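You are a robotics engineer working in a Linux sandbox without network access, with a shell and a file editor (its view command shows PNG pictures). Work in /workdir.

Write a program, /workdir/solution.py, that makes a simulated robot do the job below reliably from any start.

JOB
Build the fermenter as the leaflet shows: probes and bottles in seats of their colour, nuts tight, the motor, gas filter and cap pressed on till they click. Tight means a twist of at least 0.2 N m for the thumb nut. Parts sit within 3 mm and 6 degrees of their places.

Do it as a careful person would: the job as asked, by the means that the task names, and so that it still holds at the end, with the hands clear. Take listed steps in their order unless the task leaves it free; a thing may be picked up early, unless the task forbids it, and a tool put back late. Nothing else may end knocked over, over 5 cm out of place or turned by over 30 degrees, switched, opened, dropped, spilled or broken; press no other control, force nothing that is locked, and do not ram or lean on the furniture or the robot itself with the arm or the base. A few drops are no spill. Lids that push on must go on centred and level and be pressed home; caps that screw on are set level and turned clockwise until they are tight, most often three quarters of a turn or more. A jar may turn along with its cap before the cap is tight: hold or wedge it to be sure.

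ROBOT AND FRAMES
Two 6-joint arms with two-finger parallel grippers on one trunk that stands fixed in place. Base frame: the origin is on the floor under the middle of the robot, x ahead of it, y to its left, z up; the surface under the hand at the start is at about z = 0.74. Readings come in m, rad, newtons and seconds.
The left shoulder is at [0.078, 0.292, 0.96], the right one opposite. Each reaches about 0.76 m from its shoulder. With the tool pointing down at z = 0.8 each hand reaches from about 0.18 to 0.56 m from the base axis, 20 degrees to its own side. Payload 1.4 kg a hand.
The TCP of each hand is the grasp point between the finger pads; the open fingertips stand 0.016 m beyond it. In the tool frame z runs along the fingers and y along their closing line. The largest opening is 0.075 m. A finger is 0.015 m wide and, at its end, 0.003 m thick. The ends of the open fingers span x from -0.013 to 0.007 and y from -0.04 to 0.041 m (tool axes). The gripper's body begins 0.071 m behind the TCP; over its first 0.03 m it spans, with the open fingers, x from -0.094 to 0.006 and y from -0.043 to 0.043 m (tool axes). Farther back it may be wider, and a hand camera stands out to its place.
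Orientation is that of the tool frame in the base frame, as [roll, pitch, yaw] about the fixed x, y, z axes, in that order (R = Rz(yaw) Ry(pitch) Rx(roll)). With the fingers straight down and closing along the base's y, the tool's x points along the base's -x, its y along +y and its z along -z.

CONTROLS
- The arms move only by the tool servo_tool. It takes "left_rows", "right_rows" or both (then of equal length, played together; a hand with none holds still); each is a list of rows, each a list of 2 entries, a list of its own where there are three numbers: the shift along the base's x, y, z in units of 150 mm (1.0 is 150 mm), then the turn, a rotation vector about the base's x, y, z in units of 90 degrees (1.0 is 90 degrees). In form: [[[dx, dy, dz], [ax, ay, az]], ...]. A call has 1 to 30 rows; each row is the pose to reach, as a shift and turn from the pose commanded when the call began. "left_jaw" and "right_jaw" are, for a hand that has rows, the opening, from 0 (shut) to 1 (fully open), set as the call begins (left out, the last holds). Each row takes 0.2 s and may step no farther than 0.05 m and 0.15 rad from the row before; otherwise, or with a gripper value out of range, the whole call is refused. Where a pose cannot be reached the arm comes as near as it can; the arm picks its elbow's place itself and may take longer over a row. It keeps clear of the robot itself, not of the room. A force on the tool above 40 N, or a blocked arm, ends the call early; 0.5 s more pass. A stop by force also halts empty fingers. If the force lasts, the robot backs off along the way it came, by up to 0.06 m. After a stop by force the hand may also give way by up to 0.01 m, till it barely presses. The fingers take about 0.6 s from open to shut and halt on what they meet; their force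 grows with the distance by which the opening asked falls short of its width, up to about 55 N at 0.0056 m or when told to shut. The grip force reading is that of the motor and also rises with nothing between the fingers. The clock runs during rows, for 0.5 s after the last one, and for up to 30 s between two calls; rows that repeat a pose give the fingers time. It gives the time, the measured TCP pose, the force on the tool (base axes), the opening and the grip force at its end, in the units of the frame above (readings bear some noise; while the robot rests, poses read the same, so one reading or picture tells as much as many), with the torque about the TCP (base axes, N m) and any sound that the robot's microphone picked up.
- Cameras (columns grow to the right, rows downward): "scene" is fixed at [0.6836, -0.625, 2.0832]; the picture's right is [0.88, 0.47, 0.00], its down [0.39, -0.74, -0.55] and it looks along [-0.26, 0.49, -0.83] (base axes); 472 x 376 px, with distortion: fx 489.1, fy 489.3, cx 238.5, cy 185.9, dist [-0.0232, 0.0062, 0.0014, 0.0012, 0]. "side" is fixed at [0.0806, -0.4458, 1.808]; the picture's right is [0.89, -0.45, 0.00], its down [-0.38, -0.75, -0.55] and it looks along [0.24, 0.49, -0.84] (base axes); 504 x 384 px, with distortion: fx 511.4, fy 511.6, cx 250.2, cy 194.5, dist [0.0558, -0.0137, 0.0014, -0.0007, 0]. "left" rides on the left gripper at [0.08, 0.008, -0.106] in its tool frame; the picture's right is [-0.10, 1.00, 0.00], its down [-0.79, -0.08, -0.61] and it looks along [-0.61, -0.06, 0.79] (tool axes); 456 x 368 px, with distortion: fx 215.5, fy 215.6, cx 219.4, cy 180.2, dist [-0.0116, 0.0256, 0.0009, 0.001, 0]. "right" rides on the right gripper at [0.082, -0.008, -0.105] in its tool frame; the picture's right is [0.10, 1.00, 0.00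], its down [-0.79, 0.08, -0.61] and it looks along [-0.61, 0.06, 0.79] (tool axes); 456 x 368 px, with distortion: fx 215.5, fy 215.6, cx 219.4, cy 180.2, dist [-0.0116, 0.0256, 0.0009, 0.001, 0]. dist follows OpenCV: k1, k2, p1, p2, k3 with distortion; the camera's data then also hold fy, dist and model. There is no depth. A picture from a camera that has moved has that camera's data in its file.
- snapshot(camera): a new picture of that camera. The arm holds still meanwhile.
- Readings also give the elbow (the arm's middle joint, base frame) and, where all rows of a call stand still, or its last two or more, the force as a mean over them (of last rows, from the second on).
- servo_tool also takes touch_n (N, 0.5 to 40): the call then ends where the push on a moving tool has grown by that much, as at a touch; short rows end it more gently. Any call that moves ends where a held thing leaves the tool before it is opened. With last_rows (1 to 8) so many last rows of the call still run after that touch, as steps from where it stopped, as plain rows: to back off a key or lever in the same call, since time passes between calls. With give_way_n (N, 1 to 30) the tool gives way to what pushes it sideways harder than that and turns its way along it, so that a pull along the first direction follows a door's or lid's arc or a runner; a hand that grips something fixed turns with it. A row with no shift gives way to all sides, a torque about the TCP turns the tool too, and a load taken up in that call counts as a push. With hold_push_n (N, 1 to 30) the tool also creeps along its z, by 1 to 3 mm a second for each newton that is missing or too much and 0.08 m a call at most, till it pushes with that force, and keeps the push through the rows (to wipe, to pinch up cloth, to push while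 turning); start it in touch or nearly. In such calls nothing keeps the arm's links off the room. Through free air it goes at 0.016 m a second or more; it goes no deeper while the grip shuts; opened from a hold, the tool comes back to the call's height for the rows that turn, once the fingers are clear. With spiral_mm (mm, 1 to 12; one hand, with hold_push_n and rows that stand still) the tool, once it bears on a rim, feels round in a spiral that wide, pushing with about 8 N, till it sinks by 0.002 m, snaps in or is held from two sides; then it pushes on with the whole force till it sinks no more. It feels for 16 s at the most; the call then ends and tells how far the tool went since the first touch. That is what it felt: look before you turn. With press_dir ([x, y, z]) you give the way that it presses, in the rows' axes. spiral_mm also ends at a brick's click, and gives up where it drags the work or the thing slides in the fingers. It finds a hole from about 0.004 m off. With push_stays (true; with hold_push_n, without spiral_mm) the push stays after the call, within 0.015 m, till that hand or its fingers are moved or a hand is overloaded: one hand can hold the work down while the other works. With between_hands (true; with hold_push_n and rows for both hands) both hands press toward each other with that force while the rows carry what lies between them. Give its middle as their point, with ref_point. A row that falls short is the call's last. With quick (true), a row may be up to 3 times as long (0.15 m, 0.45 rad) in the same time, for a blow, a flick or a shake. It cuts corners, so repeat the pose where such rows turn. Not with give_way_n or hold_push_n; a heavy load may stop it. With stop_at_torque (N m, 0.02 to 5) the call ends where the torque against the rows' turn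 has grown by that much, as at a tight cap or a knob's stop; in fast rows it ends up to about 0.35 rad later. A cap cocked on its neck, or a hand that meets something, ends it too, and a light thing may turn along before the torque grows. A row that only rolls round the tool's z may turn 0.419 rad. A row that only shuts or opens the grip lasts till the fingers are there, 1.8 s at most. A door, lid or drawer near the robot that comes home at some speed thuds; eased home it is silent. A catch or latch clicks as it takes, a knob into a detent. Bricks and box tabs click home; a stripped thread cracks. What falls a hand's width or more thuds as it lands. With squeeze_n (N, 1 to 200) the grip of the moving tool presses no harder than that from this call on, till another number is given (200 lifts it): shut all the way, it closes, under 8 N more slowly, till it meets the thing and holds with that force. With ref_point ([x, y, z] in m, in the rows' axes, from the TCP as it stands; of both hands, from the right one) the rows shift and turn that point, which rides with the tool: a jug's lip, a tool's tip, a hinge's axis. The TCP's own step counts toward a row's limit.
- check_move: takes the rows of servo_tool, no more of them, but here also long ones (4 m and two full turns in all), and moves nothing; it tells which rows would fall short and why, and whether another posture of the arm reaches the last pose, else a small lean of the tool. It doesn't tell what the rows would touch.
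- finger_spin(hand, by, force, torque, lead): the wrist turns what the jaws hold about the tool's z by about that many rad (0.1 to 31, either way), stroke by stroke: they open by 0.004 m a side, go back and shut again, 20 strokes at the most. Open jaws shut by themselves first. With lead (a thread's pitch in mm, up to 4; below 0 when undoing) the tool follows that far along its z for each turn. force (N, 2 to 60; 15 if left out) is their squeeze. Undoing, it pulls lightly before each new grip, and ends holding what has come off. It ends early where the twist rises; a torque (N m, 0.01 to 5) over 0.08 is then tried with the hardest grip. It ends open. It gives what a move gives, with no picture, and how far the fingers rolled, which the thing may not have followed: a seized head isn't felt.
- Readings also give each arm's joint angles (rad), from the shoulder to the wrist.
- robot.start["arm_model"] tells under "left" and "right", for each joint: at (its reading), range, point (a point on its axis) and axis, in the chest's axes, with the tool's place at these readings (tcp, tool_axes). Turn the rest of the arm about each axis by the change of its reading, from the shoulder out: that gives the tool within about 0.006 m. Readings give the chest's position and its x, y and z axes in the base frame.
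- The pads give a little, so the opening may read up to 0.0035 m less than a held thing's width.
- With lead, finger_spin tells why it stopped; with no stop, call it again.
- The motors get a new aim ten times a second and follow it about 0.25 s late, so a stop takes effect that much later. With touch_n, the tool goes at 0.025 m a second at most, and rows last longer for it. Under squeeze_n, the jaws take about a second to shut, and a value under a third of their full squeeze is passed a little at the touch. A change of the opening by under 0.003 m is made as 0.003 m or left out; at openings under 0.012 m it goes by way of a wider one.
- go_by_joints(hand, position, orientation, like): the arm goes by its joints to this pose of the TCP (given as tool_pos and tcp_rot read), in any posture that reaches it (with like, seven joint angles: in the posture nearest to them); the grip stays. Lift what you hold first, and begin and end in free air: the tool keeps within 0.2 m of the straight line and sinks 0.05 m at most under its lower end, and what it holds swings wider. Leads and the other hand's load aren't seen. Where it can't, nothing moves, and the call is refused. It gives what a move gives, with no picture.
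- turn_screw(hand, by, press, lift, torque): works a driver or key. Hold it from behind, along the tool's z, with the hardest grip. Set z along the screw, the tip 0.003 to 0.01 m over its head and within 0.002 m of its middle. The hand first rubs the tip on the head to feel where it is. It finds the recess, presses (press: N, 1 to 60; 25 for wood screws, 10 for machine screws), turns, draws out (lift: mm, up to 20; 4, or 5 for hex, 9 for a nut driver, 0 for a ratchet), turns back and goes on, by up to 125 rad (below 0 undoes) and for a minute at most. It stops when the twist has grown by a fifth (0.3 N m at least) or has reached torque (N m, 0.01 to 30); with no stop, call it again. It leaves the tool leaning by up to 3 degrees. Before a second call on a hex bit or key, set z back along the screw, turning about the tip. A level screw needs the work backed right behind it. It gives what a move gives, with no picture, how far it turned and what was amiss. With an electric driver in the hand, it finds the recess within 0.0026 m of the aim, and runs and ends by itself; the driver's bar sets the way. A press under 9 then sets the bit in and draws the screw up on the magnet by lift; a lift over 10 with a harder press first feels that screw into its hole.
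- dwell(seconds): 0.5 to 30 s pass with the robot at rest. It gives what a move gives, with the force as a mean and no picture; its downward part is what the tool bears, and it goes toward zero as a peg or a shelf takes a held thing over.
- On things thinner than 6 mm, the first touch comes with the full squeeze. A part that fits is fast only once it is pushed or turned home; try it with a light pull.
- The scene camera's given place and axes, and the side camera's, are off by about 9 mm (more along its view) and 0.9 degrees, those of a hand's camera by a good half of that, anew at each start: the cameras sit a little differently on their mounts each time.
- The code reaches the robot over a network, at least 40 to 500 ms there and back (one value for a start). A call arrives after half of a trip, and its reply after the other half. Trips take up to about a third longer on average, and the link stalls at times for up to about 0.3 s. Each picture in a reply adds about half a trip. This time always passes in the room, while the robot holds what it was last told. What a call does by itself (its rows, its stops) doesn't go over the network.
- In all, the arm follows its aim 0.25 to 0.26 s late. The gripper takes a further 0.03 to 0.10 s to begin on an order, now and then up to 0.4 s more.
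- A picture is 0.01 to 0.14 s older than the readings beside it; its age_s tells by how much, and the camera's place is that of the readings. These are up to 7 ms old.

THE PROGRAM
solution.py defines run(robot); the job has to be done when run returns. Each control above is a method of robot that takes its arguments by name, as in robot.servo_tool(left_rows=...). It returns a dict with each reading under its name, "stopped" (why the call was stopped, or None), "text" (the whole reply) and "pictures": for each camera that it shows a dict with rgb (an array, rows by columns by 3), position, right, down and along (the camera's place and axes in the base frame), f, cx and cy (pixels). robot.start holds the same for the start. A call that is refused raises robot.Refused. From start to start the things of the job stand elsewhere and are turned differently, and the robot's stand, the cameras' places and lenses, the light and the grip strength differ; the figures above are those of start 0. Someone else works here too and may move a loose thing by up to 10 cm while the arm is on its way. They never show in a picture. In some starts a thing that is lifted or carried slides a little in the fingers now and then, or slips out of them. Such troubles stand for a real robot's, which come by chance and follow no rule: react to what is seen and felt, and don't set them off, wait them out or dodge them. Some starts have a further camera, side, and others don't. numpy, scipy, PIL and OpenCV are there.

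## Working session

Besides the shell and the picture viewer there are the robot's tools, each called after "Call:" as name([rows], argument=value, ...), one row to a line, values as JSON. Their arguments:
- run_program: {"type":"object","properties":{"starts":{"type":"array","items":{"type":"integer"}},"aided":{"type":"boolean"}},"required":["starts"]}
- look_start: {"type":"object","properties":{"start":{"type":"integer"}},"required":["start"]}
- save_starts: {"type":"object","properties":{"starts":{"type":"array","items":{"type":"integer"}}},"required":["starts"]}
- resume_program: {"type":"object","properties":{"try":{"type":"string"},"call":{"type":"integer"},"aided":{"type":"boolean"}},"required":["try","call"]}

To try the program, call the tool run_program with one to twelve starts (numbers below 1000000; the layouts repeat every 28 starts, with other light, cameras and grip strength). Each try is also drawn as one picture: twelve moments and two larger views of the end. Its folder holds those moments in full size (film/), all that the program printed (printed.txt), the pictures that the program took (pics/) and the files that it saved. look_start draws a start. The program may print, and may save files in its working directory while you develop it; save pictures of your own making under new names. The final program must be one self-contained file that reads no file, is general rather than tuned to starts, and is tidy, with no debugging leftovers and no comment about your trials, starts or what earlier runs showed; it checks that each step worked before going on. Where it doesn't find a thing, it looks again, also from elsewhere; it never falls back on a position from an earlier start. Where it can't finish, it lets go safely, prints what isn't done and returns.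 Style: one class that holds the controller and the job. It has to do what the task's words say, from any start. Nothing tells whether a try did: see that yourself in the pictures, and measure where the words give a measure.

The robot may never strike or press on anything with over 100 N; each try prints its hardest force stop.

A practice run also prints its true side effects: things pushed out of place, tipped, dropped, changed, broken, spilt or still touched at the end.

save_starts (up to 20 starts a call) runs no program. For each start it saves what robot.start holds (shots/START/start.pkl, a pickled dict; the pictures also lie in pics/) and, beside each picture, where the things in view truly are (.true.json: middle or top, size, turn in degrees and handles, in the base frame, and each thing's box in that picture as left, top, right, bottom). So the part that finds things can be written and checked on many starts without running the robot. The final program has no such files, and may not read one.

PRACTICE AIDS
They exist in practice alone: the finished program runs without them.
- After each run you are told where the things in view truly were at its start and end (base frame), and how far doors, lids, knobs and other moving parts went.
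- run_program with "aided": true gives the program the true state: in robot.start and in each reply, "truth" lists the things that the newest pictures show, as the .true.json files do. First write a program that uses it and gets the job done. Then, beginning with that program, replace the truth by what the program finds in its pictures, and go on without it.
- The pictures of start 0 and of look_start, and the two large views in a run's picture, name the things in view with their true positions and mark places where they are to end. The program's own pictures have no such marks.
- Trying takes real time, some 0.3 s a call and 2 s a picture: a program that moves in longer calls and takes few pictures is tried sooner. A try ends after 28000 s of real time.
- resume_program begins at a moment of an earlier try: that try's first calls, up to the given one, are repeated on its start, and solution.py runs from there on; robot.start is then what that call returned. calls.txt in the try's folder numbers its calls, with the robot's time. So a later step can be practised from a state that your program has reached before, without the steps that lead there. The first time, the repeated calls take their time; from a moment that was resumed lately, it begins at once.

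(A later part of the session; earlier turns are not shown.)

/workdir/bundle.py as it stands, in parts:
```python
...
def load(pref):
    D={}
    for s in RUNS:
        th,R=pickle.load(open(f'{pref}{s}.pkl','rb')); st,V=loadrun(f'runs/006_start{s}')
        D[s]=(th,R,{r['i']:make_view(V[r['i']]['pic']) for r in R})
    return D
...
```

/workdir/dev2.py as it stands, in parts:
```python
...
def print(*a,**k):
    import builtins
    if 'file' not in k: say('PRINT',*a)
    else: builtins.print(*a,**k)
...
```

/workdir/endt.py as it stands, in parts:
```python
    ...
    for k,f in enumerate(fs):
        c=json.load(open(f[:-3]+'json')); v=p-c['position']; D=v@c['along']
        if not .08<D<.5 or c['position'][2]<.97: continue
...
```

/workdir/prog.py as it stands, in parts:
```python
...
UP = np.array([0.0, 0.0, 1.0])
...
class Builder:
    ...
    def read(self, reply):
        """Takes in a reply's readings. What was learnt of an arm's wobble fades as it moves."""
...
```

```bash
cd /workdir && sed -n 1,345p src/i_job.py
```

```text
    # ------------------------------------------------------------ planning

    def named(self, name):
        return next(thing for thing in self.things if thing.name == name)

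    def home_berth(self, thing):
        part = thing.part
        return make_berth(self.named(part.parent), pose(part.seat), part.gates, part.clear, home=True)

    def final_frame(self, thing):
        part = thing.part
        return self.final_frame(self.named(part.parent)) @ pose(part.seat) if part else frame_of(thing)

    def rack_berths(self, thing):
        taken = [other.local[1, 3] for other in self.parts if other.known and other.parent is self.rack]
        holes = [hole * MM for hole in ([WIDE_HOLE] if thing.name == "stirrer" else RACK_HOLES)]
        gates = [(height, RACK_TOP * MM) for height, _ in thing.part.gates]
        return [make_berth(self.rack, pose((0, hole, RACK_TOP * MM - thing.part.hangs)), gates)
                for hole in holes if all(abs(hole - y) > 20 * MM for y in taken)]

    def table_berths(self, thing, reliefs, attitude=np.eye(4)):
        """Free places on the table: some between the arms and some near the thing."""
        seats = self.random.uniform((-0.2, -0.6, 0), (0.2, 0.55, 0), (1500, 3))
        spots, radius = apply(frame_of(self.base), seats), length(apply(attitude, thing.shape.skin)[:, :2]).max()
        rim = np.array([(*polar(radius * share, angle), 0) for share in (0.5, 1) for angle in range(0, 360, 30)])
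        free = heights_at(reliefs[..., -1], spots[:, None] + rim).max(1) < TABLE_Z + MM
        free &= spots[:, 0] - radius > 0.2
        shared = np.max([length(spots - arm.chain.points[0]) for arm in self.arms], 0)
        berths = []
        for distance, count in ((shared, 10), (length(spots - frame_of(thing)[:3, 3]), 6)):
            for _ in range(count):
                if free.any():
                    seat = seats[np.where(free, distance, np.inf).argmin()]
                    free &= length(seats - seat) > 0.04
                    berths.append(make_berth(self.base, pose(seat, UP * self.random.uniform(1.6, 4.7)) @ attitude))
        return berths

    def handling_costs(self, arm, frames, holds, rise, opening, reliefs):
        """The cost of holding a part at a pose and above it, for each hold and each of some poses."""
        tools = (frames @ holds[:, None]).reshape(-1, 4, 4)
        costs = np.where((tools[:, 2, 2] < 0.05) & (abs(tools[:, 2, 1]) < 0.45), 0, np.inf)
        for lift in (rise, 0, rise / 2):
            left = np.flatnonzero(np.isfinite(costs))
            if len(left):
                here = self.awkwardness(arm, lifted(tools[left], lift), opening, reliefs)
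                costs[left] = np.maximum(costs[left], here)
        return costs.reshape(len(holds), len(frames))

    def berthing_costs(self, arm, thing, berth, holds, reliefs, width=None):
        part = thing.part
        spins, drop = SPINS[:1] if berth.home and part.keyed else SPINS, part.drop * berth.home
        return self.handling_costs(arm, raised(frame_of(berth), drop) @ hinge(UP, spins), holds, berth.rise - drop,
                                   (width or part.width) + part.release, reliefs)

    def rise_from_rest(self, thing):
        """How far a thing has to be lifted to come clear of where it rests."""
        if thing.parent is self.rack:
            return thing.part.hangs + 12 * MM
        home = self.home_berth(thing)
        if home.parent.known and length(self.place_in(home, thing)[:2]) < 10 * MM:
            return home.rise
        return 30 * MM

    def takings(self, thing, frame, rise, reliefs, waist=None, cramped=False):
        """For each arm and hold, the least cost of taking a thing at a pose, and the turn about it that does so.
        In a cramped place the fingers open less, and may come at a small thing aslant."""
        part = thing.part
        (holds, drawbacks), (pinch, width) = grips(part, is_upright(frame), waist), waist or (part.pinch, part.width)
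        spins = np.arange(0, 360, 360 if part.keyed else 7.5 if cramped else 15)
        slants = np.arange(-24, 25, 8) if cramped and thing.shape.reach < 30 * MM else [0]
        spins, slants = np.transpose(list(itertools.product(spins, slants)))
        turns = hinge(UP, spins * DEG) @ hinge((1, 0, 0), slants * DEG, UP * pinch)
        opening = width + (min(part.spare, 9 * MM) if cramped else part.spare)
        costs = np.array([self.handling_costs(arm, frame @ turns, holds, rise, opening, reliefs) for arm in self.arms])
        costs += drawbacks[:, None] + np.square(slants / 12) + 2 * cramped
        costs += self.whim * (1 + np.cos(3 * spins * DEG + self.random.uniform(0, 2 * np.pi, (2, 1, 1))))
        return Record(holds=holds, costs=costs.min(2), cost=costs.min(initial=np.inf), turns=turns[costs.argmin(2)],
                      width=width, opening=opening)

    def takings_from_rest(self, thing, reliefs, waist=None):
        if any(arm.held is thing for arm in self.arms):
            costs = np.array([[0 if arm.held else np.inf] for arm in self.arms])
            return Record(holds=inverse(thing.local)[None], costs=costs, cost=0, turns=hinge(UP, np.zeros((2, 1))),
                          width=thing.width, opening=None)
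        place = thing, frame_of(thing), self.rise_from_rest(thing), reliefs, waist
        roomy = self.takings(*place)
        return roomy.cost >= DETOUR_COST and cheapest([roomy, self.takings(*place, cramped=True)]) or roomy

    def best_move(self, thing, takings, berth, reliefs, *further):
        costs = takings.costs.copy()
        for (arm, cost), stop in itertools.product(zip(self.arms, costs), [berth, *further]):
            left = np.isfinite(cost)
            if left.any():
                cost[left] += self.berthing_costs(arm, thing, stop, takings.holds[left], reliefs, takings.width).min(1)
        side, hold = np.unravel_index(costs.argmin(), costs.shape)
        return Record(cost=costs.min(), arm=self.arms[side], hold=takings.turns[side, hold] @ takings.holds[hold],
                      width=takings.width, opening=takings.opening, berth=berth)

    def plan(self, thing):
        """The arm, the hold and the berth for a thing's next move: home, or where it can be taken anew."""
        reliefs = self.reliefs(thing)
        takings = self.takings_from_rest(thing, reliefs)
        best = self.best_move(thing, takings, self.home_berth(thing), reliefs)
        best = self.plan_detour(thing, takings, reliefs, best)
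        fallen = takings.opening and not is_upright(frame_of(thing)) and not thing.part.wall
        if fallen and (takings.cost > 2 * DETOUR_COST or best.cost == np.inf):
            others = [self.takings_from_rest(thing, reliefs, waist) for waist in waists(thing.shape)]
            for takings in sorted(others, key=lambda takings: takings.cost)[:2]:
                best = self.plan_detour(thing, takings, reliefs, best)
        return best

    def plan_detour(self, thing, takings, reliefs, best):
        """Betters a move, if it can, by one that leaves the thing in the rack or on the table, more upright."""
        part, home, uprightness = thing.part, self.home_berth(thing), frame_of(thing)[2, 2]
        attitudes = [np.eye(4), *part.lies[:1], resting(thing.shape, -20), *part.lies[-1:]]
        least = takings.cost + DETOUR_COST + 2
        for attitude in attitudes[:1 + (uprightness < 0.9) + 2 * (uprightness < -0.5)]:
            if best.cost <= least:
                break
            stands = is_upright(attitude)
            holds = grips(part, stands)[0]
            onward = np.array([self.berthing_costs(arm, thing, home, holds, reliefs).min(1) for arm in self.arms])
            if not stands:
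                detours = np.where(holds[:, 2, 2] < -0.5, 3, 6) - 3 * min(attitude[2, 2], 0)
                onward = np.minimum(onward, DETOUR_COST * detours)
            berths = self.rack_berths(thing) if part.hangs and stands else self.table_berths(thing, reliefs, attitude)
            for berth in berths:
                if best.cost < least + onward.min():
                    break
                move = self.best_move(thing, takings, berth, reliefs)
                if move.cost < best.cost:
                    anew = self.takings(thing, frame_of(berth), berth.rise, reliefs)
                    move.cost += DETOUR_COST + min((anew.costs + onward).min(), 15 * DETOUR_COST)
                    best = cheapest([best, move])
        return best

    def plan_ahead(self, thing):
        """A move out of a place where the growing fermenter would keep the hands from a thing, if that pays."""
        later = self.reliefs(thing, self.parts[:self.parts.index(thing)])
        staying = self.takings_from_rest(thing, later).costs.min()
        if staying < 2 * DETOUR_COST:
            return None
        reliefs = self.reliefs(thing)
        takings = self.takings_from_rest(thing, reliefs)
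        if not takings.costs.min() + DETOUR_COST < staying:
            return None
        moves = [self.best_move(thing, takings, berth, reliefs) for berth in self.table_berths(thing, reliefs)]
        for move in moves:
            move.cost += self.takings(thing, frame_of(move.berth), move.berth.rise, later).costs.min()
        return cheapest(move for move in moves if move.cost < staying)

    def plan_fishing(self, nut):
        """A move that sets the tip of a probe into the bore of a nut, and the berth to which it then draws the nut."""
        reliefs, frame, ends = self.reliefs(nut), frame_of(nut), []
        for distance, angle in itertools.product((0.05, 0.08, 0.12, 0.17), range(0, 360, 20)):
            end = pose((*polar(distance, angle), 0)) @ frame
            if heights_at(reliefs[..., 4], np.linspace(frame, end, 20)[3:, :3, 3]).max() < TABLE_Z + MM:
                berth = make_berth(None, pose((*end[:2, 3], TABLE_Z + 6 * MM)))
                ends.append(Record(berth=berth, cost=self.takings(nut, end, RUNG, reliefs).costs.min() + 40 * distance))
        bore = make_berth(None, pose((*frame[:2, 3], TABLE_Z + 6 * MM)), [(0, TABLE_Z + nut.shape.height)])
        bore.parent, bore.local = nut, inverse(frame) @ bore.local
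        moves = []
        for probe in (thing for thing in map(self.named, ("yellow probe", "black tube")) if thing.known):
            reliefs = self.reliefs(probe)
            takings = self.takings_from_rest(probe, reliefs)
            for end in sorted(ends, key=lambda end: end.cost)[:6]:
                move = self.best_move(probe, takings, bore, reliefs, end.berth)
                moves.append(Record(probe=probe, move=move, end=end.berth, cost=move.cost + end.cost))
        return cheapest(moves)

    # ------------------------------------------------------------ taking and putting

    def take(self, thing, move):
        arm, part, rise = move.arm, thing.part, self.rise_from_rest(thing)

        def goal(lift=0.0):
            return lifted(frame_of(thing) @ move.hold, lift)

        over = self.height_over(thing, goal()) + 14 * MM
        self.travel(arm, goal(over + 22 * MM), move.opening)
        self.look(arm)
        thing.doubted = thing.missed
        require(not thing.missed, "it is not where it was")
        self.check_reach(arm, goal(), 3 * MM)
        if part.wall and not is_upright(frame_of(thing)):  # The fingers can only get in from its open end.
            for lift in (over, 0):
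                self.slide(arm, pose(frame_of(thing)[:3, 2] * 22 * MM) @ goal(lift))
            self.look(arm)
        elif move.opening < move.width + 10 * MM:
            self.slide(arm, goal(over + 3 * MM))
            self.look(arm)
            self.steer(arm, lambda tool: aside_and_above(tool, goal())[:2], 0.7 * MM)
        self.descend(arm, goal(), MM)
        self.set_jaws(arm, 0, SQUEEZE)
        thing.width, arm.grip = move.width, arm.opening
        require(self.is_gripped(arm, thing) and arm.opening < move.width + 3 * MM, "the fingers missed it")
        slip = pose(-PINCH) @ inverse(frame_of(arm.tool)) @ goal() @ pose(PINCH)
        pinch = pose(PINCH + slip[:3, 3] * (1, 0, 1), rotation_vector(slip) * (0, 1, 0))
        grip, rest = move.hold @ pose(PINCH), make_berth(thing.parent, thing.local)
        sway = doubt(0, (0, 60 * part.sways, 0), pose(UP * part.hangs / 2, grip[:3, :3]))
        self.attach(thing, arm.tool, pinch @ inverse(grip), doubt(0.7, (25, 8 if part.sways else 25, 25), grip) + sway)
        arm.held, thing.play = thing, doubt((3, 0.5, 3), (30, 90, 30), grip)
        self.lift(arm, rest, rise)

    def descend(self, arm, goal, tolerance):
        """Takes the open fingers down to a pose, exactly."""
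        def excess():
            return aside_and_above(frame_of(arm.tool), goal)[2]

        self.slide(arm, goal, 7 * MM)
        if abs(excess()) > 1.8 * MM:
            self.dip(arm, PINCH, excess())
        if excess() > 6 * MM:
            self.snags.append(goal)
            raise RuntimeError("the hand met something")
        self.steer(arm, lambda tool: aside_and_above(tool, goal)[:2], tolerance)
        if abs(excess()) > 2.5 * MM:
            self.dip(arm, PINCH, excess())

    def lift(self, arm, rest, rise):
        """Lifts what was just gripped, with its foot through the rack's hole or out from under the trunk if need
        be. If it catches, or begins to roll between the fingers, it is left where it rests."""
        thing, part = arm.held, arm.held.part
        outward = np.clip(0.18 - apply(frame_of(thing), thing.shape.skin)[:, 0].min(), 0, 0.06)
        clear, entry = pose((outward, 0, rise)) @ frame_of(arm.tool), part.hangs - part.foot - RACK_PLATE * MM
        exits = (self.enter(arm, rest, part.foot, entry, trial, -1) for trial in range(len(TRIALS)))
        if rest.parent is not self.rack or not part.foot or any(exits):
            self.slide(arm, clear, 15 * MM, free=False)
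        rolls = part.rolls and arm.grip - arm.opening > (0.15 + self.whim) * MM
        if rolls or clear[2, 3] - frame_of(arm.tool)[2, 3] > 16 * MM:
            self.lower(arm, rest, 0)
            self.snags += [frame_of(arm.tool)] if rolls else []
            self.let_go(arm, rest)
            raise RuntimeError("it rolls between the fingers" if rolls else "it catches on something")
        self.check_hold(arm)

    def height_over(self, thing, tool):
        return apply(frame_of(thing), thing.shape.skin)[:, 2].max() - apply(tool, PINCH)[2]

    def is_gripped(self, arm, thing):
        return arm.opening > max(thing.width - 5 * MM, MM)

    def check_hold(self, arm):
        """Sees that a thing is still held and how it sits in the fingers, even if it has slid or swung far."""
        thing = arm.held
        require(self.is_gripped(arm, thing), "it slipped out of the fingers")
        view = self.look(arm)
        if thing.missed:
            slips = self.random.normal(0, (8 * MM, MM, 8 * MM, 0.15, 0.6, 0.15), (80, 6)) * np.c_[0:1:80j]
            holds = [pose(PINCH + slip[:3], slip[3:]) @ pose(-PINCH) @ thing.local for slip in slips]
            others = self.scene(view, thing)
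            fits = [fit_shape(view, thing.shape, frame_of(arm.tool) @ hold, thing.play, others) for hold in holds]
            scores = [fit.support * fit.evidence / (fit.evidence + 4) for fit in fits]
            unmoved = scores[0] > 0.17 and arm.opening > 0.7 * arm.grip
            require(unmoved or max(scores) > 0.45, "it does not show in the fingers as it should")
            best = np.argmax(scores) if max(scores) > scores[0] + 0.2 else 0
            if scores[best] > 0.44:
                self.attach(thing, arm.tool, holds[best] @ pose(*fits[best].move.reshape(2, 3)), thing.play / 4)
                self.observe(arm, view, thing)

    def look_across(self, arm, point):
        """Has the free hand look at a point of the held part too, since one camera tells depth poorly."""
        thing = arm.held
        self.covariance[thing.slot, thing.slot] += thing.play / 4
        with contextlib.suppress(RuntimeError):
            self.inspect(thing, Record(camera=frame_of(arm.camera)), point)
        self.park(next(other for other in self.arms if other is not arm))

    def put(self, arm, berth):
        self.bring(arm, berth)
        if berth.gates:
            self.check_hold(arm)
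            if length(self.place_in(berth, arm.held)[:2]) > 20 * MM:
                self.bring(arm, berth)
                self.check_hold(arm)
            self.thread(arm, berth, lambda: self.seat(arm, berth))
        else:
            self.look(arm)
            self.seat(arm, berth)
        self.let_go(arm, berth)

    def spin_costs(self, arm, berth):
        """The cost of each spin at which the held part can be set into a berth, with some allowance for its hold."""
        holds = np.array([raised(inverse(arm.held.local), lift) for lift in (-5 * MM, 0, 3 * MM)])
        costs = self.berthing_costs(arm, arm.held, berth, holds, self.reliefs()).min(0)
        require(np.isfinite(costs.min()), "it can't be put there as it is held")
        return costs

    def bring(self, arm, berth):
        """Takes the held part over a berth. If it is near already, it is spun little."""
        place = inverse(frame_of(berth)) @ frame_of(arm.held)
        swings = abs(wrap(SPINS - np.arctan2(place[1, 0], place[0, 0]))) * (length(place[:2, 3]) < 40 * MM)
        berth.spin, self.clicked = SPINS[(self.spin_costs(arm, berth) + 4 * swings).argmin()], False
        self.travel(arm, self.tool_over(berth, arm.held, berth.rise))

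    def thread(self, arm, berth, finish):
        """Takes the held part through the gates of a berth, the last one again and again till a finish succeeds."""
        for gate in berth.gates:
            entries = (self.enter(arm, berth, *gate, trial) for trial in range(len(TRIALS)))
            require(any(entered and (gate is not berth.gates[-1] or finish()) for entered in entries),
                    "it would not go in")

    def tool_over(self, berth, thing, lift):
        return raised(frame_of(berth), lift) @ hinge(UP, berth.spin) @ inverse(thing.local)

    def place_in(self, berth, thing):
        return (frame_of(thing) - frame_of(berth))[:3, 3]

    def enter(self, arm, berth, height, entry, trial, way=1):
        """Tries to get the held part down (or up) through a narrow place. The wrist aims it, in later trials a
        little aside or for the height at which it was felt to stop. Then the shoulder alone dips it, since the
        other joints stick exactly where they are."""
        thing = arm.held
        keyed, spot = berth.home and thing.part.keyed, apply(thing.local, UP * height)
        aside, contact = TRIALS[trial] * (1 + self.whim % 1.5), entry + way * berth.felt * (trial % 2)

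        def miss(tool):
            place = inverse(frame_of(berth)) @ tool @ thing.local
            sweep = joint_rates(arm.chain, arm.joints, spot)[SHOULDER, :3] @ frame_of(berth)[:3, :3]
            landing = apply(place, UP * height) - sweep * (place[2, 3] - contact) / sweep[2]
            return np.r_[landing[:2] - aside, [0.08 * rotation_vector(place)[2]] * keyed]

        def gap():
            return way * (self.place_in(berth, thing)[2] - entry)

        require(frame_of(thing)[2, 2] > np.cos(20 * DEG), "it has turned in the fingers")
        if not 0 < gap() < 25 * MM or frame_of(thing)[2, 2] < np.cos(3.5 * DEG):
            self.slide(arm, self.tool_over(berth, thing, entry + way * 11 * MM), free=False)
        for tolerance in (2 * MM, 3.5 * MM):
            depth = way * (gap() - 5 * MM - max(berth.felt, 0))
            if abs(depth) > tolerance:
                self.dip(arm, spot, depth - 2.5 * MM * (depth < 0))
        if way > 0 and trial % 3 < 2 - (trial > 2):
            self.steer(arm, miss, 1.2 * MM, WRIST[:2 + keyed])
            if trial in CROSS_CHECKED:
                self.look_across(arm, UP * height)
            self.check_hold(arm)
        self.steer(arm, miss, thing.part.aim, WRIST[:2 + keyed])
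        self.dip(arm, spot, way * (gap() + 7 * MM))
        berth.felt = np.clip(gap() + MM, -4 * MM, 4 * MM)
        return gap() < -2.5 * MM

    def dip(self, arm, spot, depth):
        """Lowers a point of the tool by the shoulder alone."""
```

```bash
cd /workdir && sed -n 346,592p src/i_job.py
```

```text
        change = -depth / joint_rates(arm.chain, arm.joints, spot)[SHOULDER, 2] * np.eye(6)[SHOULDER]
        shares = np.r_[np.linspace(0, 1, int(abs(depth) / (4 * MM)) + 2)[1:], 1, 1]
        self.play(arm, self.aims_for(arm, arm.joints, np.sign(change)) + np.outer(shares, change))

    def lower(self, arm, berth, lift):
        """Slides the held part down to a lift over a berth, in stages too short for the soft arm to press hard
        on anything. Returns whether the part kept up."""
        height, stage = self.place_in(berth, arm.held)[2], 14 * MM
        while height > lift:
            height, stage = height - stage if height - stage > lift + 5 * MM else lift, 28 * MM
            goal = self.tool_over(berth, arm.held, height)
            self.slide(arm, goal, 8 * MM, free=False)
            if length(apply(frame_of(arm.tool) - goal, PINCH)) > 9 * MM:
                return False
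        return True

    def seat(self, arm, berth):
        """Takes the held part all the way down. Returns whether it got there, and clicked if it should."""
        thing, part = arm.held, arm.held.part
        drop, loose, clicks = (part.drop, part.loose, part.clicks) if berth.home else (0, False, False)
        if not self.lower(arm, berth, drop or 5 * MM * loose):
            return False
        if loose:
            self.check_hold(arm)
            self.steer(arm, lambda tool: (tool @ thing.local - frame_of(berth))[:2, 3], 0.7 * MM)
            if drop:
                return True
            self.slide(arm, raised(frame_of(arm.tool), -self.place_in(berth, thing)[2]), 2 * MM, free=False)
        self.press(arm, FIRM_PUSH if clicks else LIGHT_PUSH if berth.gates else 1.5)
        return self.clicked if clicks else self.place_in(berth, thing)[2] < berth.allowance

    def press(self, arm, force):
        """Pushes the held part straight down, harder each time, up to a force or a click. The soft arm has to
        be aimed so far beyond the part that the robot may take it for blocked, which does no harm."""
        for push in np.linspace(0, force, int(force / 9) + 2)[1:]:
            if not self.clicked:
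                ways = np.linalg.solve(joint_rates(arm.chain, arm.joints, PINCH).T, (0, 0, -1, 0, 0, 0))
                aim = self.aims_for(arm, arm.joints, np.clip(ways, -1, 1), push)
                with contextlib.suppress(RuntimeError):
                    self.play(arm, [*np.linspace(arm.aim, aim, 4)[1:], aim])
        self.play(arm, [arm.joints])

    def let_go(self, arm, berth):
        thing, part = arm.held, arm.held.part
        fall = self.place_in(berth, thing)[2] if berth.home and part.drop else 0
        local = inverse(frame_of(berth.parent)) @ raised(frame_of(thing), -fall)
        if not berth.gates:
            local = pose((*local[:2, 3], berth.local[2, 3]), berth.local[:3, :3]) @ hinge(UP, berth.spin)
        self.set_jaws(arm, arm.opening + part.release)
        arm.held, thing.placed = None, berth.home
        thing.play = doubt(3, (30, 30, 30 * part.keyed), pose(UP * part.pinch))
        self.attach(thing, berth.parent, local, thing.play / 4)
        if berth.parent.part:
            self.covariance[berth.parent.slot, berth.parent.slot] += doubt((0.5, 0.5, 0.1), 1)
        self.slide(arm, lifted(frame_of(arm.tool), self.height_over(thing, frame_of(arm.tool)) + 35 * MM), free=False)
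        self.look(arm)
        thing.doubted = not berth.home and not (thing.seen and is_upright(local))
        if thing.missed and not berth.home:
            self.lose(thing)

    def stow(self, arm):
        """Puts what a hand holds away: in the rack, or on the table as it can rest there, or else nearly so."""
        thing, part, reliefs = arm.held, arm.held.part, self.reliefs()
        standing = [] if part.hangs else [np.eye(4), resting(thing.shape, 75), resting(thing.shape, 55)]
        attitudes = standing[:1] + [raised(lie, gap * MM) for gap in (0, 5, 11) for lie in part.lies] + standing[1:]
        hanging = [self.rack_berths(thing)] if part.hangs and not thing.missed else []
        for berths in itertools.chain(hanging, (self.table_berths(thing, reliefs, attitude) for attitude in attitudes)):
            takings = self.takings_from_rest(thing, reliefs)
            move = cheapest(self.best_move(thing, takings, berth, reliefs) for berth in berths)
            with contextlib.suppress(RuntimeError):
                if move and self.is_gripped(arm, thing):
                    return self.put(arm, move.berth)
            require(arm.held, f"the hand met something over the {thing.name}")
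        raise RuntimeError(f"there is no place for the {thing.name}")

    # ------------------------------------------------------------ the nuts

    def fish(self, nut):
        """Draws a nut that no hand can get at into the open, with the tip of a probe in its bore."""
        fishing = self.plan_fishing(nut)
        require(fishing, "no hand can get at it")
        probe, arm, bore, end = fishing.probe, fishing.move.arm, fishing.move.berth, fishing.end
        self.take(probe, fishing.move)
        self.bring(arm, bore)
        self.check_hold(arm)
        self.thread(arm, bore, lambda: True)
        self.dip(arm, probe.local[:3, 3], self.place_in(bore, probe)[2])
        end.spin = SPINS[(self.spin_costs(arm, end) + 8 * abs(wrap(SPINS - bore.spin))).argmin()]
        self.slide(arm, self.tool_over(end, probe, 0), 6 * MM, free=False)
        drawn = pose((*self.place_in(bore, probe)[:2], 0)) @ frame_of(nut)
        self.attach(nut, self.base, inverse(frame_of(self.base)) @ drawn, doubt((3, 3, 0.3), 1))
        self.slide(arm, raised(frame_of(arm.tool), bore.rise), free=False)
        self.check_hold(arm)
        self.stow(arm)
        self.lose(nut)

    def plan_stroke(self, nut):
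        """The arm, the hold and a long clockwise run of spins by which a nut can be turned."""
        holds, drawbacks = grips(nut.part, True)
        reliefs, strokes, counts = self.reliefs(nut), [], np.arange(1, 13)
        for arm in self.arms:
            for hold, drawback, costs in zip(holds, drawbacks,
                                             self.berthing_costs(arm, nut, self.home_berth(nut), holds, reliefs)):
                for first, spin in enumerate(SPINS):
                    cost = np.maximum.accumulate(np.roll(costs, -first))[counts] + drawback / 2 + 60 / counts
                    sweep = SPINS[counts[cost.argmin()]]
                    strokes.append(Record(cost=cost.min() + arm.parked, arm=arm, hold=hold, middle=spin + sweep / 2,
                                          sweep=sweep))
        require(cheapest(strokes), "no arm can turn it")
        return cheapest(strokes)

    def turn(self, arm, tools, opening=None, **options):
        """Sets the fingers, if an opening is given, then sweeps quickly through some tool poses."""
        path = self.joints_for(arm, tools)
        aims = self.aims_for(arm, path, np.clip(np.gradient(path, axis=0) / 0.0008, -1, 1))
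        pause = [self.aims_for(arm, arm.joints)] * (0 if opening is None else 2)
        self.play(arm, [*pause, *aims, aims[-1], aims[-1]], opening, quick=True, **options)

    def screw(self, nut, turns, pace, squeeze):
        """Turns a nut clockwise stroke by stroke, feeling its twist after each angle of pace. Returns whether it
        became tight: the twist, of which the wrist's friction makes up to 0.1 N m, is high or stays fairly high."""
        stroke, berth = self.plan_stroke(nut), self.home_berth(nut)
        arm, opening = stroke.arm, nut.part.width + 12 * MM
        strokes = int(np.ceil(2 * np.pi * turns / stroke.sweep))
        first, last = stroke.middle + np.pi * turns / strokes * np.array([1, -1])

        def tools(start, end):
            spins = np.linspace(start, end, int(abs(end - start) / 0.36) + 2)
            return raised(frame_of(berth), self.place_in(berth, nut)[2]) @ hinge(UP, spins) @ stroke.hold

        self.travel(arm, raised(tools(first, last)[0], 30 * MM), opening)
        self.look(arm)
        self.slide(arm, tools(first, last)[0], 7 * MM)
        spin, twists, tight = first, [0], False
        while strokes and not tight:
            if spin == last:
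                self.turn(arm, tools(last, first), opening, squeeze_n=200)
                spin = first
            end = spin - pace if spin - last > 1.4 * pace else last
            self.turn(arm, tools(spin, end), 0 if spin == first else None, squeeze_n=squeeze)
            nut.local = raised(nut.local, THREAD_PITCH * (end - spin) / (2 * np.pi))
            twists.append(arm.moment[2])
            tight = twists[-1] > TIGHT_TWIST or sum(twist > SLIPPING_TWIST for twist in twists[-8:]) > 5
            spin, strokes = end, strokes - (end == last)
            pace = 0.18 if twists[-1] > 0.16 and pace < 1 else pace
        self.set_jaws(arm, opening)
        self.slide(arm, raised(frame_of(arm.tool), 30 * MM), free=False)
        self.covariance[nut.slot, nut.slot] += doubt((0.3, 0.3, 2), 5)
        self.look(arm)
        return tight

    def run_down(self, nut):
        """Runs a nut down till it nearly meets the head, which one tight nut alone would tip."""
        for _ in range(4):
            gap = self.place_in(self.home_berth(nut), nut)[2] + THREAD_LENGTH
            if gap < 2 * MM:
                return
            self.screw(nut, min(gap, THREAD_LENGTH) / THREAD_PITCH - 0.35, np.inf, 15)
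        raise RuntimeError("it does not run down its thread")

    def tighten(self, nuts):
        """Tightens the nuts in turn, and once more since each eases the others."""
        for pace, nut in itertools.product((0.45, 0.18), nuts):
            require(self.screw(nut, 3, pace, SQUEEZE), "it does not get tight")

    # ------------------------------------------------------------ the job

    def lose(self, thing):
        self.attach(thing, self.base, inverse(frame_of(self.base)) @ frame_of(thing), 0)
        thing.known = False

    def recover(self, thing, afresh):
        """Gets the hands clear after a mishap and sees whether a thing is still held, still in its place, or lost.
        One that is held oddly, or is to be taken afresh, is put down."""
        for arm in self.arms:
            if arm.held and not self.is_gripped(arm, arm.held):
                self.lose(arm.held)
                arm.held = None
            if not arm.parked and not arm.held:
                self.withdraw(arm, thing)
            if not arm.parked:
                self.look(arm)
                if thing.known and not thing.seen and not thing.placed and not arm.held:
                    self.lose(thing)
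            if arm.held and (afresh or arm.held is not thing or thing.missed):
                self.stow(arm)

    def withdraw(self, arm, thing=None):
        """Opens a hand a little and lifts it off a thing."""
        self.set_jaws(arm, min(arm.opening + 5 * MM, FULL_OPENING))
        rungs = self.ladder(arm, frame_of(arm.tool), arm.opening, self.reliefs(thing))[0]
        self.glide(arm, rungs[:3], 20 * MM, free=False)

    def persist(self, thing, action):
        """Does something to a thing. Whenever it goes wrong, starts over from what the cameras show, a little
        differently each time."""
        for attempt in range(ATTEMPTS):
            self.whim = max(attempt - 1, 0) / 2
            try:
                if attempt:
                    self.recover(thing, attempt % 2 == 0)
                return action(thing)
            except self.troubles as trouble:
                print(f"{thing.name}: {trouble}")
        raise RuntimeError(f"gave up on the {thing.name}")

    def carry(self, thing, move):
        if not move.arm.held:
            self.take(thing, move)
        self.put(move.arm, move.berth)

    def set_aside(self, thing):
        if thing.doubted or not thing.known:
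            self.search(thing)
        move = self.plan_ahead(thing)
        if move:
            self.carry(thing, move)
        for arm in self.arms:
            if arm.held:
                self.stow(arm)

    def sits_home(self, thing):
        home = self.home_berth(thing)
        place = inverse(frame_of(home)) @ frame_of(thing)
        miss = apply(place - np.eye(4), thing.shape.centre) / (4.5 * MM, 4.5 * MM, max(home.allowance, 4.5 * MM))
        return length(miss) < 1 and place[2, 2] > np.cos(5 * DEG)

    def check_seat(self, thing):
        """Sees whether a part that was felt to go home still sits there now that the fingers are off it."""
        view = None
        for _ in range(3):
            if not thing.seen:
                view = self.inspect(thing, view)
        thing.placed = self.sits_home(thing) and not thing.missed
        if thing.missed:
            self.lose(thing)

    def centre(self, cage):
        """Centres the cage, which slid the last bit by itself, by spreading the fingers in it one way and across."""
        berth, reliefs, narrow = self.home_berth(cage), self.reliefs(), SPREAD_IN_CAGE - 18 * MM
        tilts = np.arange(-10, 36, 5)
        holds = pose(UP * (cage.shape.height - 12 * MM)) @ pointing(0, tilts * DEG) @ pose(-PINCH)
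        costs = np.array([self.handling_costs(arm, frame_of(berth) @ hinge(UP, SPINS), holds, 45 * MM, narrow, reliefs)
                          for arm in self.arms]) + np.square((tilts[:, None] - 8) / 12)
        pairs = costs.min((0, 1)) + np.roll(costs.min((0, 1)), len(SPINS) // 4)
        require(np.isfinite(pairs.min()), "no hand can reach into it")
        for spin in (pairs.argmin(), pairs.argmin() - len(SPINS) // 4):
```

```bash
cd /workdir && grep -n "WORK_AREA\|TRUNK_\|FLOOR_VEIL\|^ATTEMPTS\|^RUNG\|^DETOUR\|^LEVELS\|^CROWDING\|^MAP\|^MARGINS" src/*.py | cut -c1-190; cat cfg.py; wc -l dev.py dev2.py; cat dev2.py | head -70
```

```text
src/d_vision.py:6:MAP_CORNER = np.array([-0.1, -0.8])
src/d_vision.py:7:MAP_SIZE = (520, 880)
src/d_vision.py:8:WORK_AREA = (0.15, -0.66), (0.78, 0.84)
src/d_vision.py:9:MARGINS = np.array([0, 2, 4, 8, 16, 28]) * MM
src/d_vision.py:340:    (x0, y0), (x1, y1) = WORK_AREA
src/d_vision.py:365:    plane = np.array([[0, PLAN_CELL, WORK_AREA[0][0]], [PLAN_CELL, 0, WORK_AREA[0][1]], [0, 0, height], [0, 0, 1]])
src/e_parts.py:7:CROWDING_COST = np.array([0, 0.3, 1, 3, 8, 20, 500])
src/e_parts.py:9:RUNG = 30 * MM
src/e_parts.py:10:RUNGS = np.array([pose(UP * RUNG)] + [pose((*polar(10 * MM, angle), RUNG)) for angle in range(0, 360, 60)])
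src/e_parts.py:11:DETOUR_COST = 7
src/e_parts.py:13:ATTEMPTS = 8
src/e_parts.py:17:TRUNK_MIDDLE, TRUNK_GUARD = (0, 0, 0.828), (0.169, 0.456, 0.036)
src/e_parts.py:18:TRUNK_VEIL = make_shape(blocks=[(box(-85, 167, -454, 454, 55, 121), "void")])
src/e_parts.py:19:FLOOR_VEIL = make_shape(blocks=[(box(-400, -210, -1000, 1000, -1, 0), "unknown")])
src/e_parts.py:104:LEVELS = TABLE_Z + np.array([0, DECK, RACK_TOP, 134.6]) * MM
src/f_state.py:119:        veils = [(veil, frame_of(thing)) for veil, thing in ((TRUNK_VEIL, self.trunk), (FLOOR_VEIL, self.base))
src/g_motion.py:114:        room = (abs(as_read - TRUNK_MIDDLE) - TRUNK_GUARD).max(2).min(1)
src/h_search.py:184:        (x0, y0), (x1, y1) = WORK_AREA
STOP=19; TMAX=3800
DROPS={}
def after(s): pass
def before(s): pass
@patch('bring')
def _(old,s,arm,berth,*a):
    D.drop=DROPS.get(D.start,{}).pop(s.parts.index(arm.held),None) if berth.home else None
    return old(s,arm,berth,*a)
D.drop=None
@patch('play')
def _(old,s,arm,aims,*a,**k):
    if D.drop is None or not arm.held: return old(s,arm,aims,*a,**k)
    n=max(int(D.drop*(len(aims)-3)),1); D.drop=None; say('INJECT',arm.held.name,n,len(aims))
    old(s,arm,aims[:n]); old(s,arm,aims[n:n+3],arm.opening+.005); old(s,arm,[arm.aim]*5,0)
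    raise RuntimeError('injected slip')
@patch('look_across')
def _(old,s,arm,*a):
    t=arm.held; say('PRINT across',t.name); say('ACROSS before',inb(s,t),tr(s,t)); old(s,arm,*a); say('ACROSS after',inb(s,t),tr(s,t))
  70 dev.py
  88 dev2.py
 158 total
def tr(s,thing):
    T=[t for t in (D.last.get('truth') or []) if t['name']==TRUE.get(thing.name)]
    if not T: return ''
    c=apply(frame_of(thing),(0,0,thing.shape.height/2)); t=min(T,key=lambda t:length(c-t['centre']))
    return f"TRUE {(np.array(t['handles'][0] if thing.name=='head' and 0 else t['centre'])-D.B)*1e3} z {np.array(t['foot_top_z'])*1e3-740} tilt {t['tilt']} yaw {t['yaw']} est {apply(inverse(frame_of(s.base)),c)*1e3}"
def att(T): z=T[:3,2]; return f'{T[:3,3]*1e3} tilt {np.arccos(-z[2])/DEG:.0f} hd {np.arctan2(-T[0,1],T[1,1])/DEG:.0f}'
def six(T): return f'{T[:3,3]*1e3}{rotation_vector(T)*1e3}'
def arm_state(a): return f'op {a.opening*1e3:.1f} F {np.array(D.reply[a.name+"_ft_force"])} M {a.moment}'
@patch('prepare')
def _(old,s,*a):
    r=old(s,*a)
    for a in s.arms: say(a.name,'off',a.offsets*1e3,'stand',(apply(a.stand.local,a.chain.points[0])-a.chain.points[0])*1e3,rotation_vector(a.stand.local)*1e3,'flange',six(a.flange.local),'drag',a.drag.ravel())
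    say('base',six(frame_of(s.base)),'rack',s.rack.local[:3,3]*1e3,'leaflet',six(s.leaflet.local)); return r
@patch('assemble')
def _(old,s):
    dump(s,'stateA.pkl'); say('==== ASSEMBLE')
    if STOP==0: raise SystemExit
    if before(s): return
    old(s); say('==== ALL DONE'); after(s)
@patch('persist')
def _(old,s,thing,action,*a):
    if action.__name__!='fit': return old(s,thing,action,*a)
    if thing.done: return
    i=s.parts.index(thing); dump(s,f'state{i}.pkl'); say('==== STEP',i,thing.name)
    if i>=STOP: raise SystemExit
    D.t0=D.t
    try: return old(s,thing,action,*a)
    except (RuntimeError,TimeoutError) as e:
        say('PRINT GAVE UP',thing.name)
        if i<4: raise SystemExit
        D.t0=1e9; s.retire()
@patch('carry')
def _(old,s,thing,m,*a):
    say('plan',thing.name,m.arm.name,f'cost {m.cost:.1f}','held' if m.arm.held else att(frame_of(thing)@m.hold),m.opening,'home' if m.berth.home else frame_of(m.berth)[:3,3]*1e3); return old(s,thing,m,*a)
@patch('turn')
def _(old,s,arm,tools,opening=None,**k):
    r=old(s,arm,tools,opening,**k)
    if not opening: say(' turned',opening,apply(frame_of(arm.tool)-tools[-1],PINCH)*1e3,f'q6 {arm.joints[5]:.3f}',(arm.aim-arm.joints)*1e3,arm_state(arm),D.reply[arm.name+'_finger_force'])
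    return r
@patch('screw')
def _(old,s,nut,*a):
    say('screw',s.parts.index(nut),a); r=old(s,nut,*a); say('SCREWED',r,s.place_in(s.home_berth(nut),nut)*1e3,tr(s,nut),'| head',tr(s,s.parts[3])); return r
@patch('recover')
def _(old,s,thing,*a):
    r=old(s,thing,*a); say('RECOVERED',thing.known,tr(s,thing)); return r
def print(*a,**k):
    import builtins
    if 'file' not in k: say('PRINT',*a)
    else: builtins.print(*a,**k)
@patch('slide')
def _(old,s,arm,goal,*a,**k):
    r=old(s,arm,goal,*a,**k); say(' slide err',(frame_of(arm.tool)-goal)[:3,3]*1e3,arm_state(arm)); return r
@patch('cross')
def _(old,s,arm,goal,*a,**k):
    r=old(s,arm,goal,*a,**k); say(' cross',arm.name[0],att(goal),'err',(frame_of(arm.tool)-goal)[:3,3]*1e3); return r
@patch('steer')
def _(old,s,arm,miss,*a,**k):
    m=miss(frame_of(arm.tool)); c=D.calls; r=old(s,arm,miss,*a,**k); say(' steer',m*1e3,'->',miss(frame_of(arm.tool))*1e3,D.calls-c); return r
@patch('set_jaws')
def _(old,s,arm,*a,**k):
    r=old(s,arm,*a,**k); say(' jaws',a[:1],arm_state(arm),D.reply[arm.name+'_finger_force']); return r
@patch('bring')
def _(old,s,arm,berth,*a): D.berth=berth; return old(s,arm,berth,*a)
def inb(s,t): P=inverse(frame_of(D.berth))@frame_of(t); return f'in berth {P[:3,3]*1e3} axis {P[:2,2]*1e3}'
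@patch('dip')
def _(old,s,arm,*a):
    q=arm.joints; r=old(s,arm,*a); say(' dip',*((inb(s,arm.held),'gates',np.array([e for _,e in D.berth.gates])*1e3) if arm.held else ()),f'want {a[1]*1e3:.1f}','dq',(arm.joints-q)*1e3,arm_state(arm)); return r
@patch('press')
def _(old,s,arm,*a):
    r=old(s,arm,*a); say(' press',a,s.clicked,inb(s,arm.held) if arm.held else '',arm_state(arm)); return r
```

```bash
cd /workdir && cat > see.py <<'EOF'
"""see.py run/start x y z half [from] [to] [max]: crops of all hand pictures that have that point in frame"""
import sys,glob,cv2,json,numpy as np
r,s=sys.argv[1].split('/'); p=np.array(list(map(float,sys.argv[2:5]))); half=float(sys.argv[5])
lo=int(sys.argv[6]) if len(sys.argv)>6 else 0; hi=int(sys.argv[7]) if len(sys.argv)>7 else 9999; mx=int(sys.argv[8]) if len(sys.argv)>8 else 24
ims=[]
for f in sorted(glob.glob(f'runs/{r}_start{s}/pics/*.png'),key=lambda f:int(f.split('/')[-1].split('_')[0])):
    n=int(f.split('/')[-1].split('_')[0])
    if not lo<=n<=hi: continue
    c=json.load(open(f[:-3]+'json')); v=p-c['position']; D=v@c['along']
    if not .05<D<.8: continue
    u=c['cx']+c['f']*(v@c['right'])/D; w=c['cy']+c['f']*(v@c['down'])/D
    if not(10<u<445 and 10<w<350 and (w<240 or abs(u-219)>130)): continue
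    sc=80/(half*c['f']/D)
    im=cv2.warpAffine(cv2.imread(f),np.array([[sc,0,80-sc*u],[0,sc,80-sc*w]]),(160,160),flags=cv2.INTER_CUBIC)
    cv2.putText(im,f'{f.split("/")[-1][:5]} {D:.2f}',(2,12),0,.42,(0,255,255),1); ims.append(im)
print(len(ims)); ims=ims[:mx]
while len(ims)%8: ims.append(0*ims[0])
cv2.imwrite('v/a.png',np.vstack([np.hstack(ims[i:i+8]) for i in range(0,len(ims),8)]))
EOF
python see.py 041/1054 .121 -.065 .754 .07 300 999 32
```

```text
65
```

View /workdir/v/a.png

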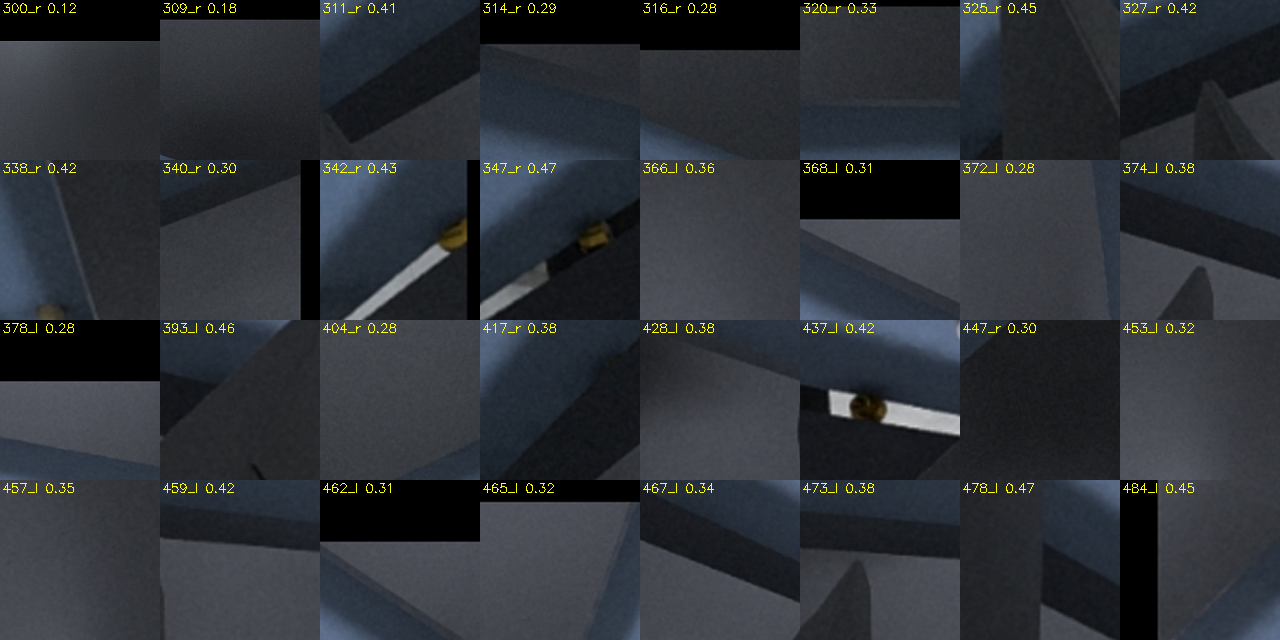

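```bash
cd /workdir && cat dev.py | cut -c1-260; sed -n 70,88p dev2.py | cut -c1-260
```

```text
# ================= development wrapper
import pickle, time, traceback, sys, os
np.set_printoptions(precision=1, suppress=True, linewidth=200)
cv2.setNumThreads(1)
TRUE={'vessel':'culture vessel','cage':'baffle cage','ring':'sealing ring','head':'fermenter head','nut':'thumb nut','stirrer':'stirrer','green tube':'green gas tube','black tube':'black sampling tube','blue probe':'blue acidity probe','yellow probe':'yellow t
D=Record(calls=0,pics=0,t=0,fits=[],log=None,last=None,reply=None,depth=0)
def say(*a):
    print(f'[{D.calls} p{D.pics} {D.t:.0f}s c{time.process_time():.0f}]'+' '*D.depth,*a,file=D.log,flush=True)
class Spy:
    def __init__(s,r): s.r=r; s.start=r.start; s.Refused=r.Refused
    def __getattr__(s,n):
        def f(**k):
            D.calls+=1
            try: o=getattr(s.r,n)(**k)
            except s.Refused as e: say('REFUSED',n,e); raise
            D.t=o.get('time_s',D.t)
            if D.t>TMAX: say('TIME OUT'); raise SystemExit
            if n=='snapshot': D.pics+=1; D.last=o
            else:
                D.reply=o
                odd=[(x,o[x]) for x in o if not x.startswith(('left_','right_','chest','left joints allow','right joints allow')) and x not in('text','time_s','pictures','truth','stops so far') and o[x] is not None]
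                if odd: say('REPLY',str(odd)[:300])
                pickle.dump((D.calls,n,k,{x:v for x,v in o.items() if x not in('pictures','text')}),D.cf); D.cf.flush()
            return o
        return f
def patch(name):
    def deco(g):
        old=getattr(Builder,name,None)
        if old: setattr(Builder,name,lambda s,*a,**k:g(old,s,*a,**k))
    return deco
@patch('observe')
def _(old,s,arm,view,thing,*a,**k):
    f0=frame_of(thing); c0=view.camera; sp=s.spread_in_view(arm,thing,f0)[1]
    fit=old(s,arm,view,thing,*a,**k); D.fits.append(dict(name=thing.name,i=s.things.index(thing),f0=f0,c0=c0,spread=sp,play=thing.play,fit=fit)); return fit
@patch('look')
def _(old,s,arm,*a,**k):
    D.fits=[]
    try: return old(s,arm,*a,**k)
    finally:
        p=dict(D.last['pictures'][arm.name]); p['rgb']=cv2.imencode('.png',np.asarray(p['rgb'],np.uint8))[1]
        pickle.dump(dict(n=D.pics,call=D.calls,arm=arm.name,pic=p,camera=frame_of(arm.camera),tool=frame_of(arm.tool),opening=arm.opening,joints=arm.joints,held=arm.held and s.things.index(arm.held),things=[(t.name,frame_of(t),t.known) for t in s.things],fits=
        say('look',arm.name[0],' '.join(f"{f['name'][:6]}:{f['fit'].support:.2f}/{f['fit'].evidence:.0f}/{getattr(f['fit'],'shift',0):.1f}" for f in D.fits if f['fit'].evidence))
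@patch('weigh')
def _(old,s,thing,*a):
    r=old(s,thing,*a); r.w=r.score; D.w.append(r); return r
@patch('locate')
def _(old,s,thing,*a,**k):
    D.w=[]; r=old(s,thing,*a,**k); c=apply(frame_of(thing),(0,0,thing.shape.height/2))
    e=[c-np.array(t['centre']) for t in D.truth if t['name']==TRUE.get(thing.name)]
    say('locate',thing.name,r,*[f'{x.score:.2f}({x.w:.2f})@{x.frame[0,3]*1e3:.0f},{x.frame[1,3]*1e3:.0f},t{np.arccos(x.frame[2,2].clip(-1,1))/DEG:.0f}' for x in sorted(D.w,key=lambda x:-x.score)[:3]],'err',min(e,key=length)*1e3 if e and r else ''); return r
def dump(s,name):
    d=dict(s.__dict__); d.pop('robot'); d['views']=[]; pickle.dump((d,D.calls,D.pics),open(name,'wb'))
#DEV2
def run(robot):
    D.log=open('log.txt','w'); D.lf=open('looks.pkl','wb'); D.cf=open('calls.pkl','wb')
    st=int(os.getcwd().split('start')[-1].split('_')[0]); D.start=st; sys.path.append('/workdir'); from lay import truth; D.truth=truth(st%28)
    D.B=np.array([t for t in D.truth if 'yellow' in t['name']][0]['centre'])+(-.10025,.24835,-.09)
    try:
        if robot.start.get('time_s',1)>0.5:
            s=Builder.__new__(Builder); d,D.calls,D.pics=pickle.load(open(open('/workdir/resume.txt').read().strip(),'rb')); s.__dict__.update(d); s.robot=Spy(robot)
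            for t,p in zip(s.parts,LEAFLET): t.part=p
            for t in s.things: t.shape=SHAPES[t.name]
            resumed(s)
        else:
            s=Builder(Spy(robot)); s.build()
    except SystemExit: pass
    except Exception: say('EXC',traceback.format_exc())
    import resource; say('END mem',resource.getrusage(0).ru_maxrss//1000)
    r=old(s,arm,*a); say(' press',a,s.clicked,inb(s,arm.held) if arm.held else '',arm_state(arm)); return r
@patch('check_hold')
def _(old,s,arm,*a):
    t=arm.held; l=t.local; r=old(s,arm,*a); say(' hold moved',six(pose(-PINCH)@t.local@inverse(l)@pose(PINCH)),tr(s,t)); return r
@patch('let_go')
def _(old,s,arm,*a):
    t=arm.held; r=old(s,arm,*a); say(' LET GO',t.name,t.seen,inb(s,t),tr(s,t)); return r
def resumed(s): s.assemble()
@patch('plan_fishing')
def _(old,s,nut):
    f=old(s,nut); say('FISH',f and (f.probe.name,f.move.arm.name,round(f.move.cost),round(f.cost),(frame_of(f.end)-frame_of(nut))[:2,3]*1e3)); return f
@patch('search')
def _(old,s,t):
    say('SEARCH',t.name)
    if D.t-getattr(D,'t0',1e9)>500: raise TimeoutError
    r=old(s,t); say('FOUND',t.name,'axis',frame_of(t)[:3,2]*100,tr(s,t)); return r
@patch('inspect')
def _(old,s,t,*a):
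    r=old(s,t,*a); say('INSPECTED',t.name,t.seen,t.missed); return r
```

```bash
cd /workdir && python - <<'EOF'
import glob,re,collections
C=collections.Counter(); G=collections.Counter(); N=0; S=0
for d in sorted(glob.glob('runs/0[2-4]*_start*')):
    try: L=[l.split('PRINT ',1)[1].strip() for l in open(d+'/log.txt') if 'PRINT ' in l]; full='ALL DONE' in open(d+'/log.txt').read()
    except FileNotFoundError:
        L=open(d+'/printed.txt').read().split('\n'); full=True
    sl=[l.split(':')[0] for l in L if 'left the tool' in l or 'slipped out' in l]
    gu=[l for l in L if 'GAVE UP' in l or 'gave up' in l]
    inj=any('injected' in l for l in L)
    for s in sl: C[s]+=1
    if sl and gu: print(d,sl,gu,'inj' if inj else '')
    N+=1; S+=bool(sl)
print(N,S,C)
EOF
```

```text
runs/022_start17 ['nut'] ['Stopped: gave up on the nut'] 
runs/022_start7 ['cage'] ['Stopped: gave up on the cage'] 
runs/024_start62 ['alkali bottle', 'alkali bottle'] ['GAVE UP nut'] inj
runs/024_start67 ['cage'] ['GAVE UP motor'] inj
runs/024_start71 ['acid bottle'] ['GAVE UP filter', 'GAVE UP acid bottle'] inj
runs/024_start78 ['nut'] ['GAVE UP stirrer', 'GAVE UP motor'] inj
runs/026_start101 ['nut', 'acid bottle', 'acid bottle'] ['GAVE UP stirrer', 'GAVE UP acid bottle'] inj
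runs/026_start109 ['nut'] ['GAVE UP nut', 'GAVE UP nut'] inj
runs/030_start148 ['nut'] ['Stopped: gave up on the nut'] 
runs/034_start1009 ['cage'] ['Stopped: gave up on the cage'] 
runs/041_start1054 ['nut'] ['Stopped: gave up on the nut'] 
runs/041_start1059 ['nut', 'nut'] ['Stopped: gave up on the nut'] 
146 36 Counter({'nut': 17, 'vessel': 8, 'head': 6, 'cage': 6, 'acid bottle': 4, 'alkali bottle': 3, 'stirrer': 2, 'condenser': 2, 'ring': 2, 'vial': 1, 'black tube': 1})
```

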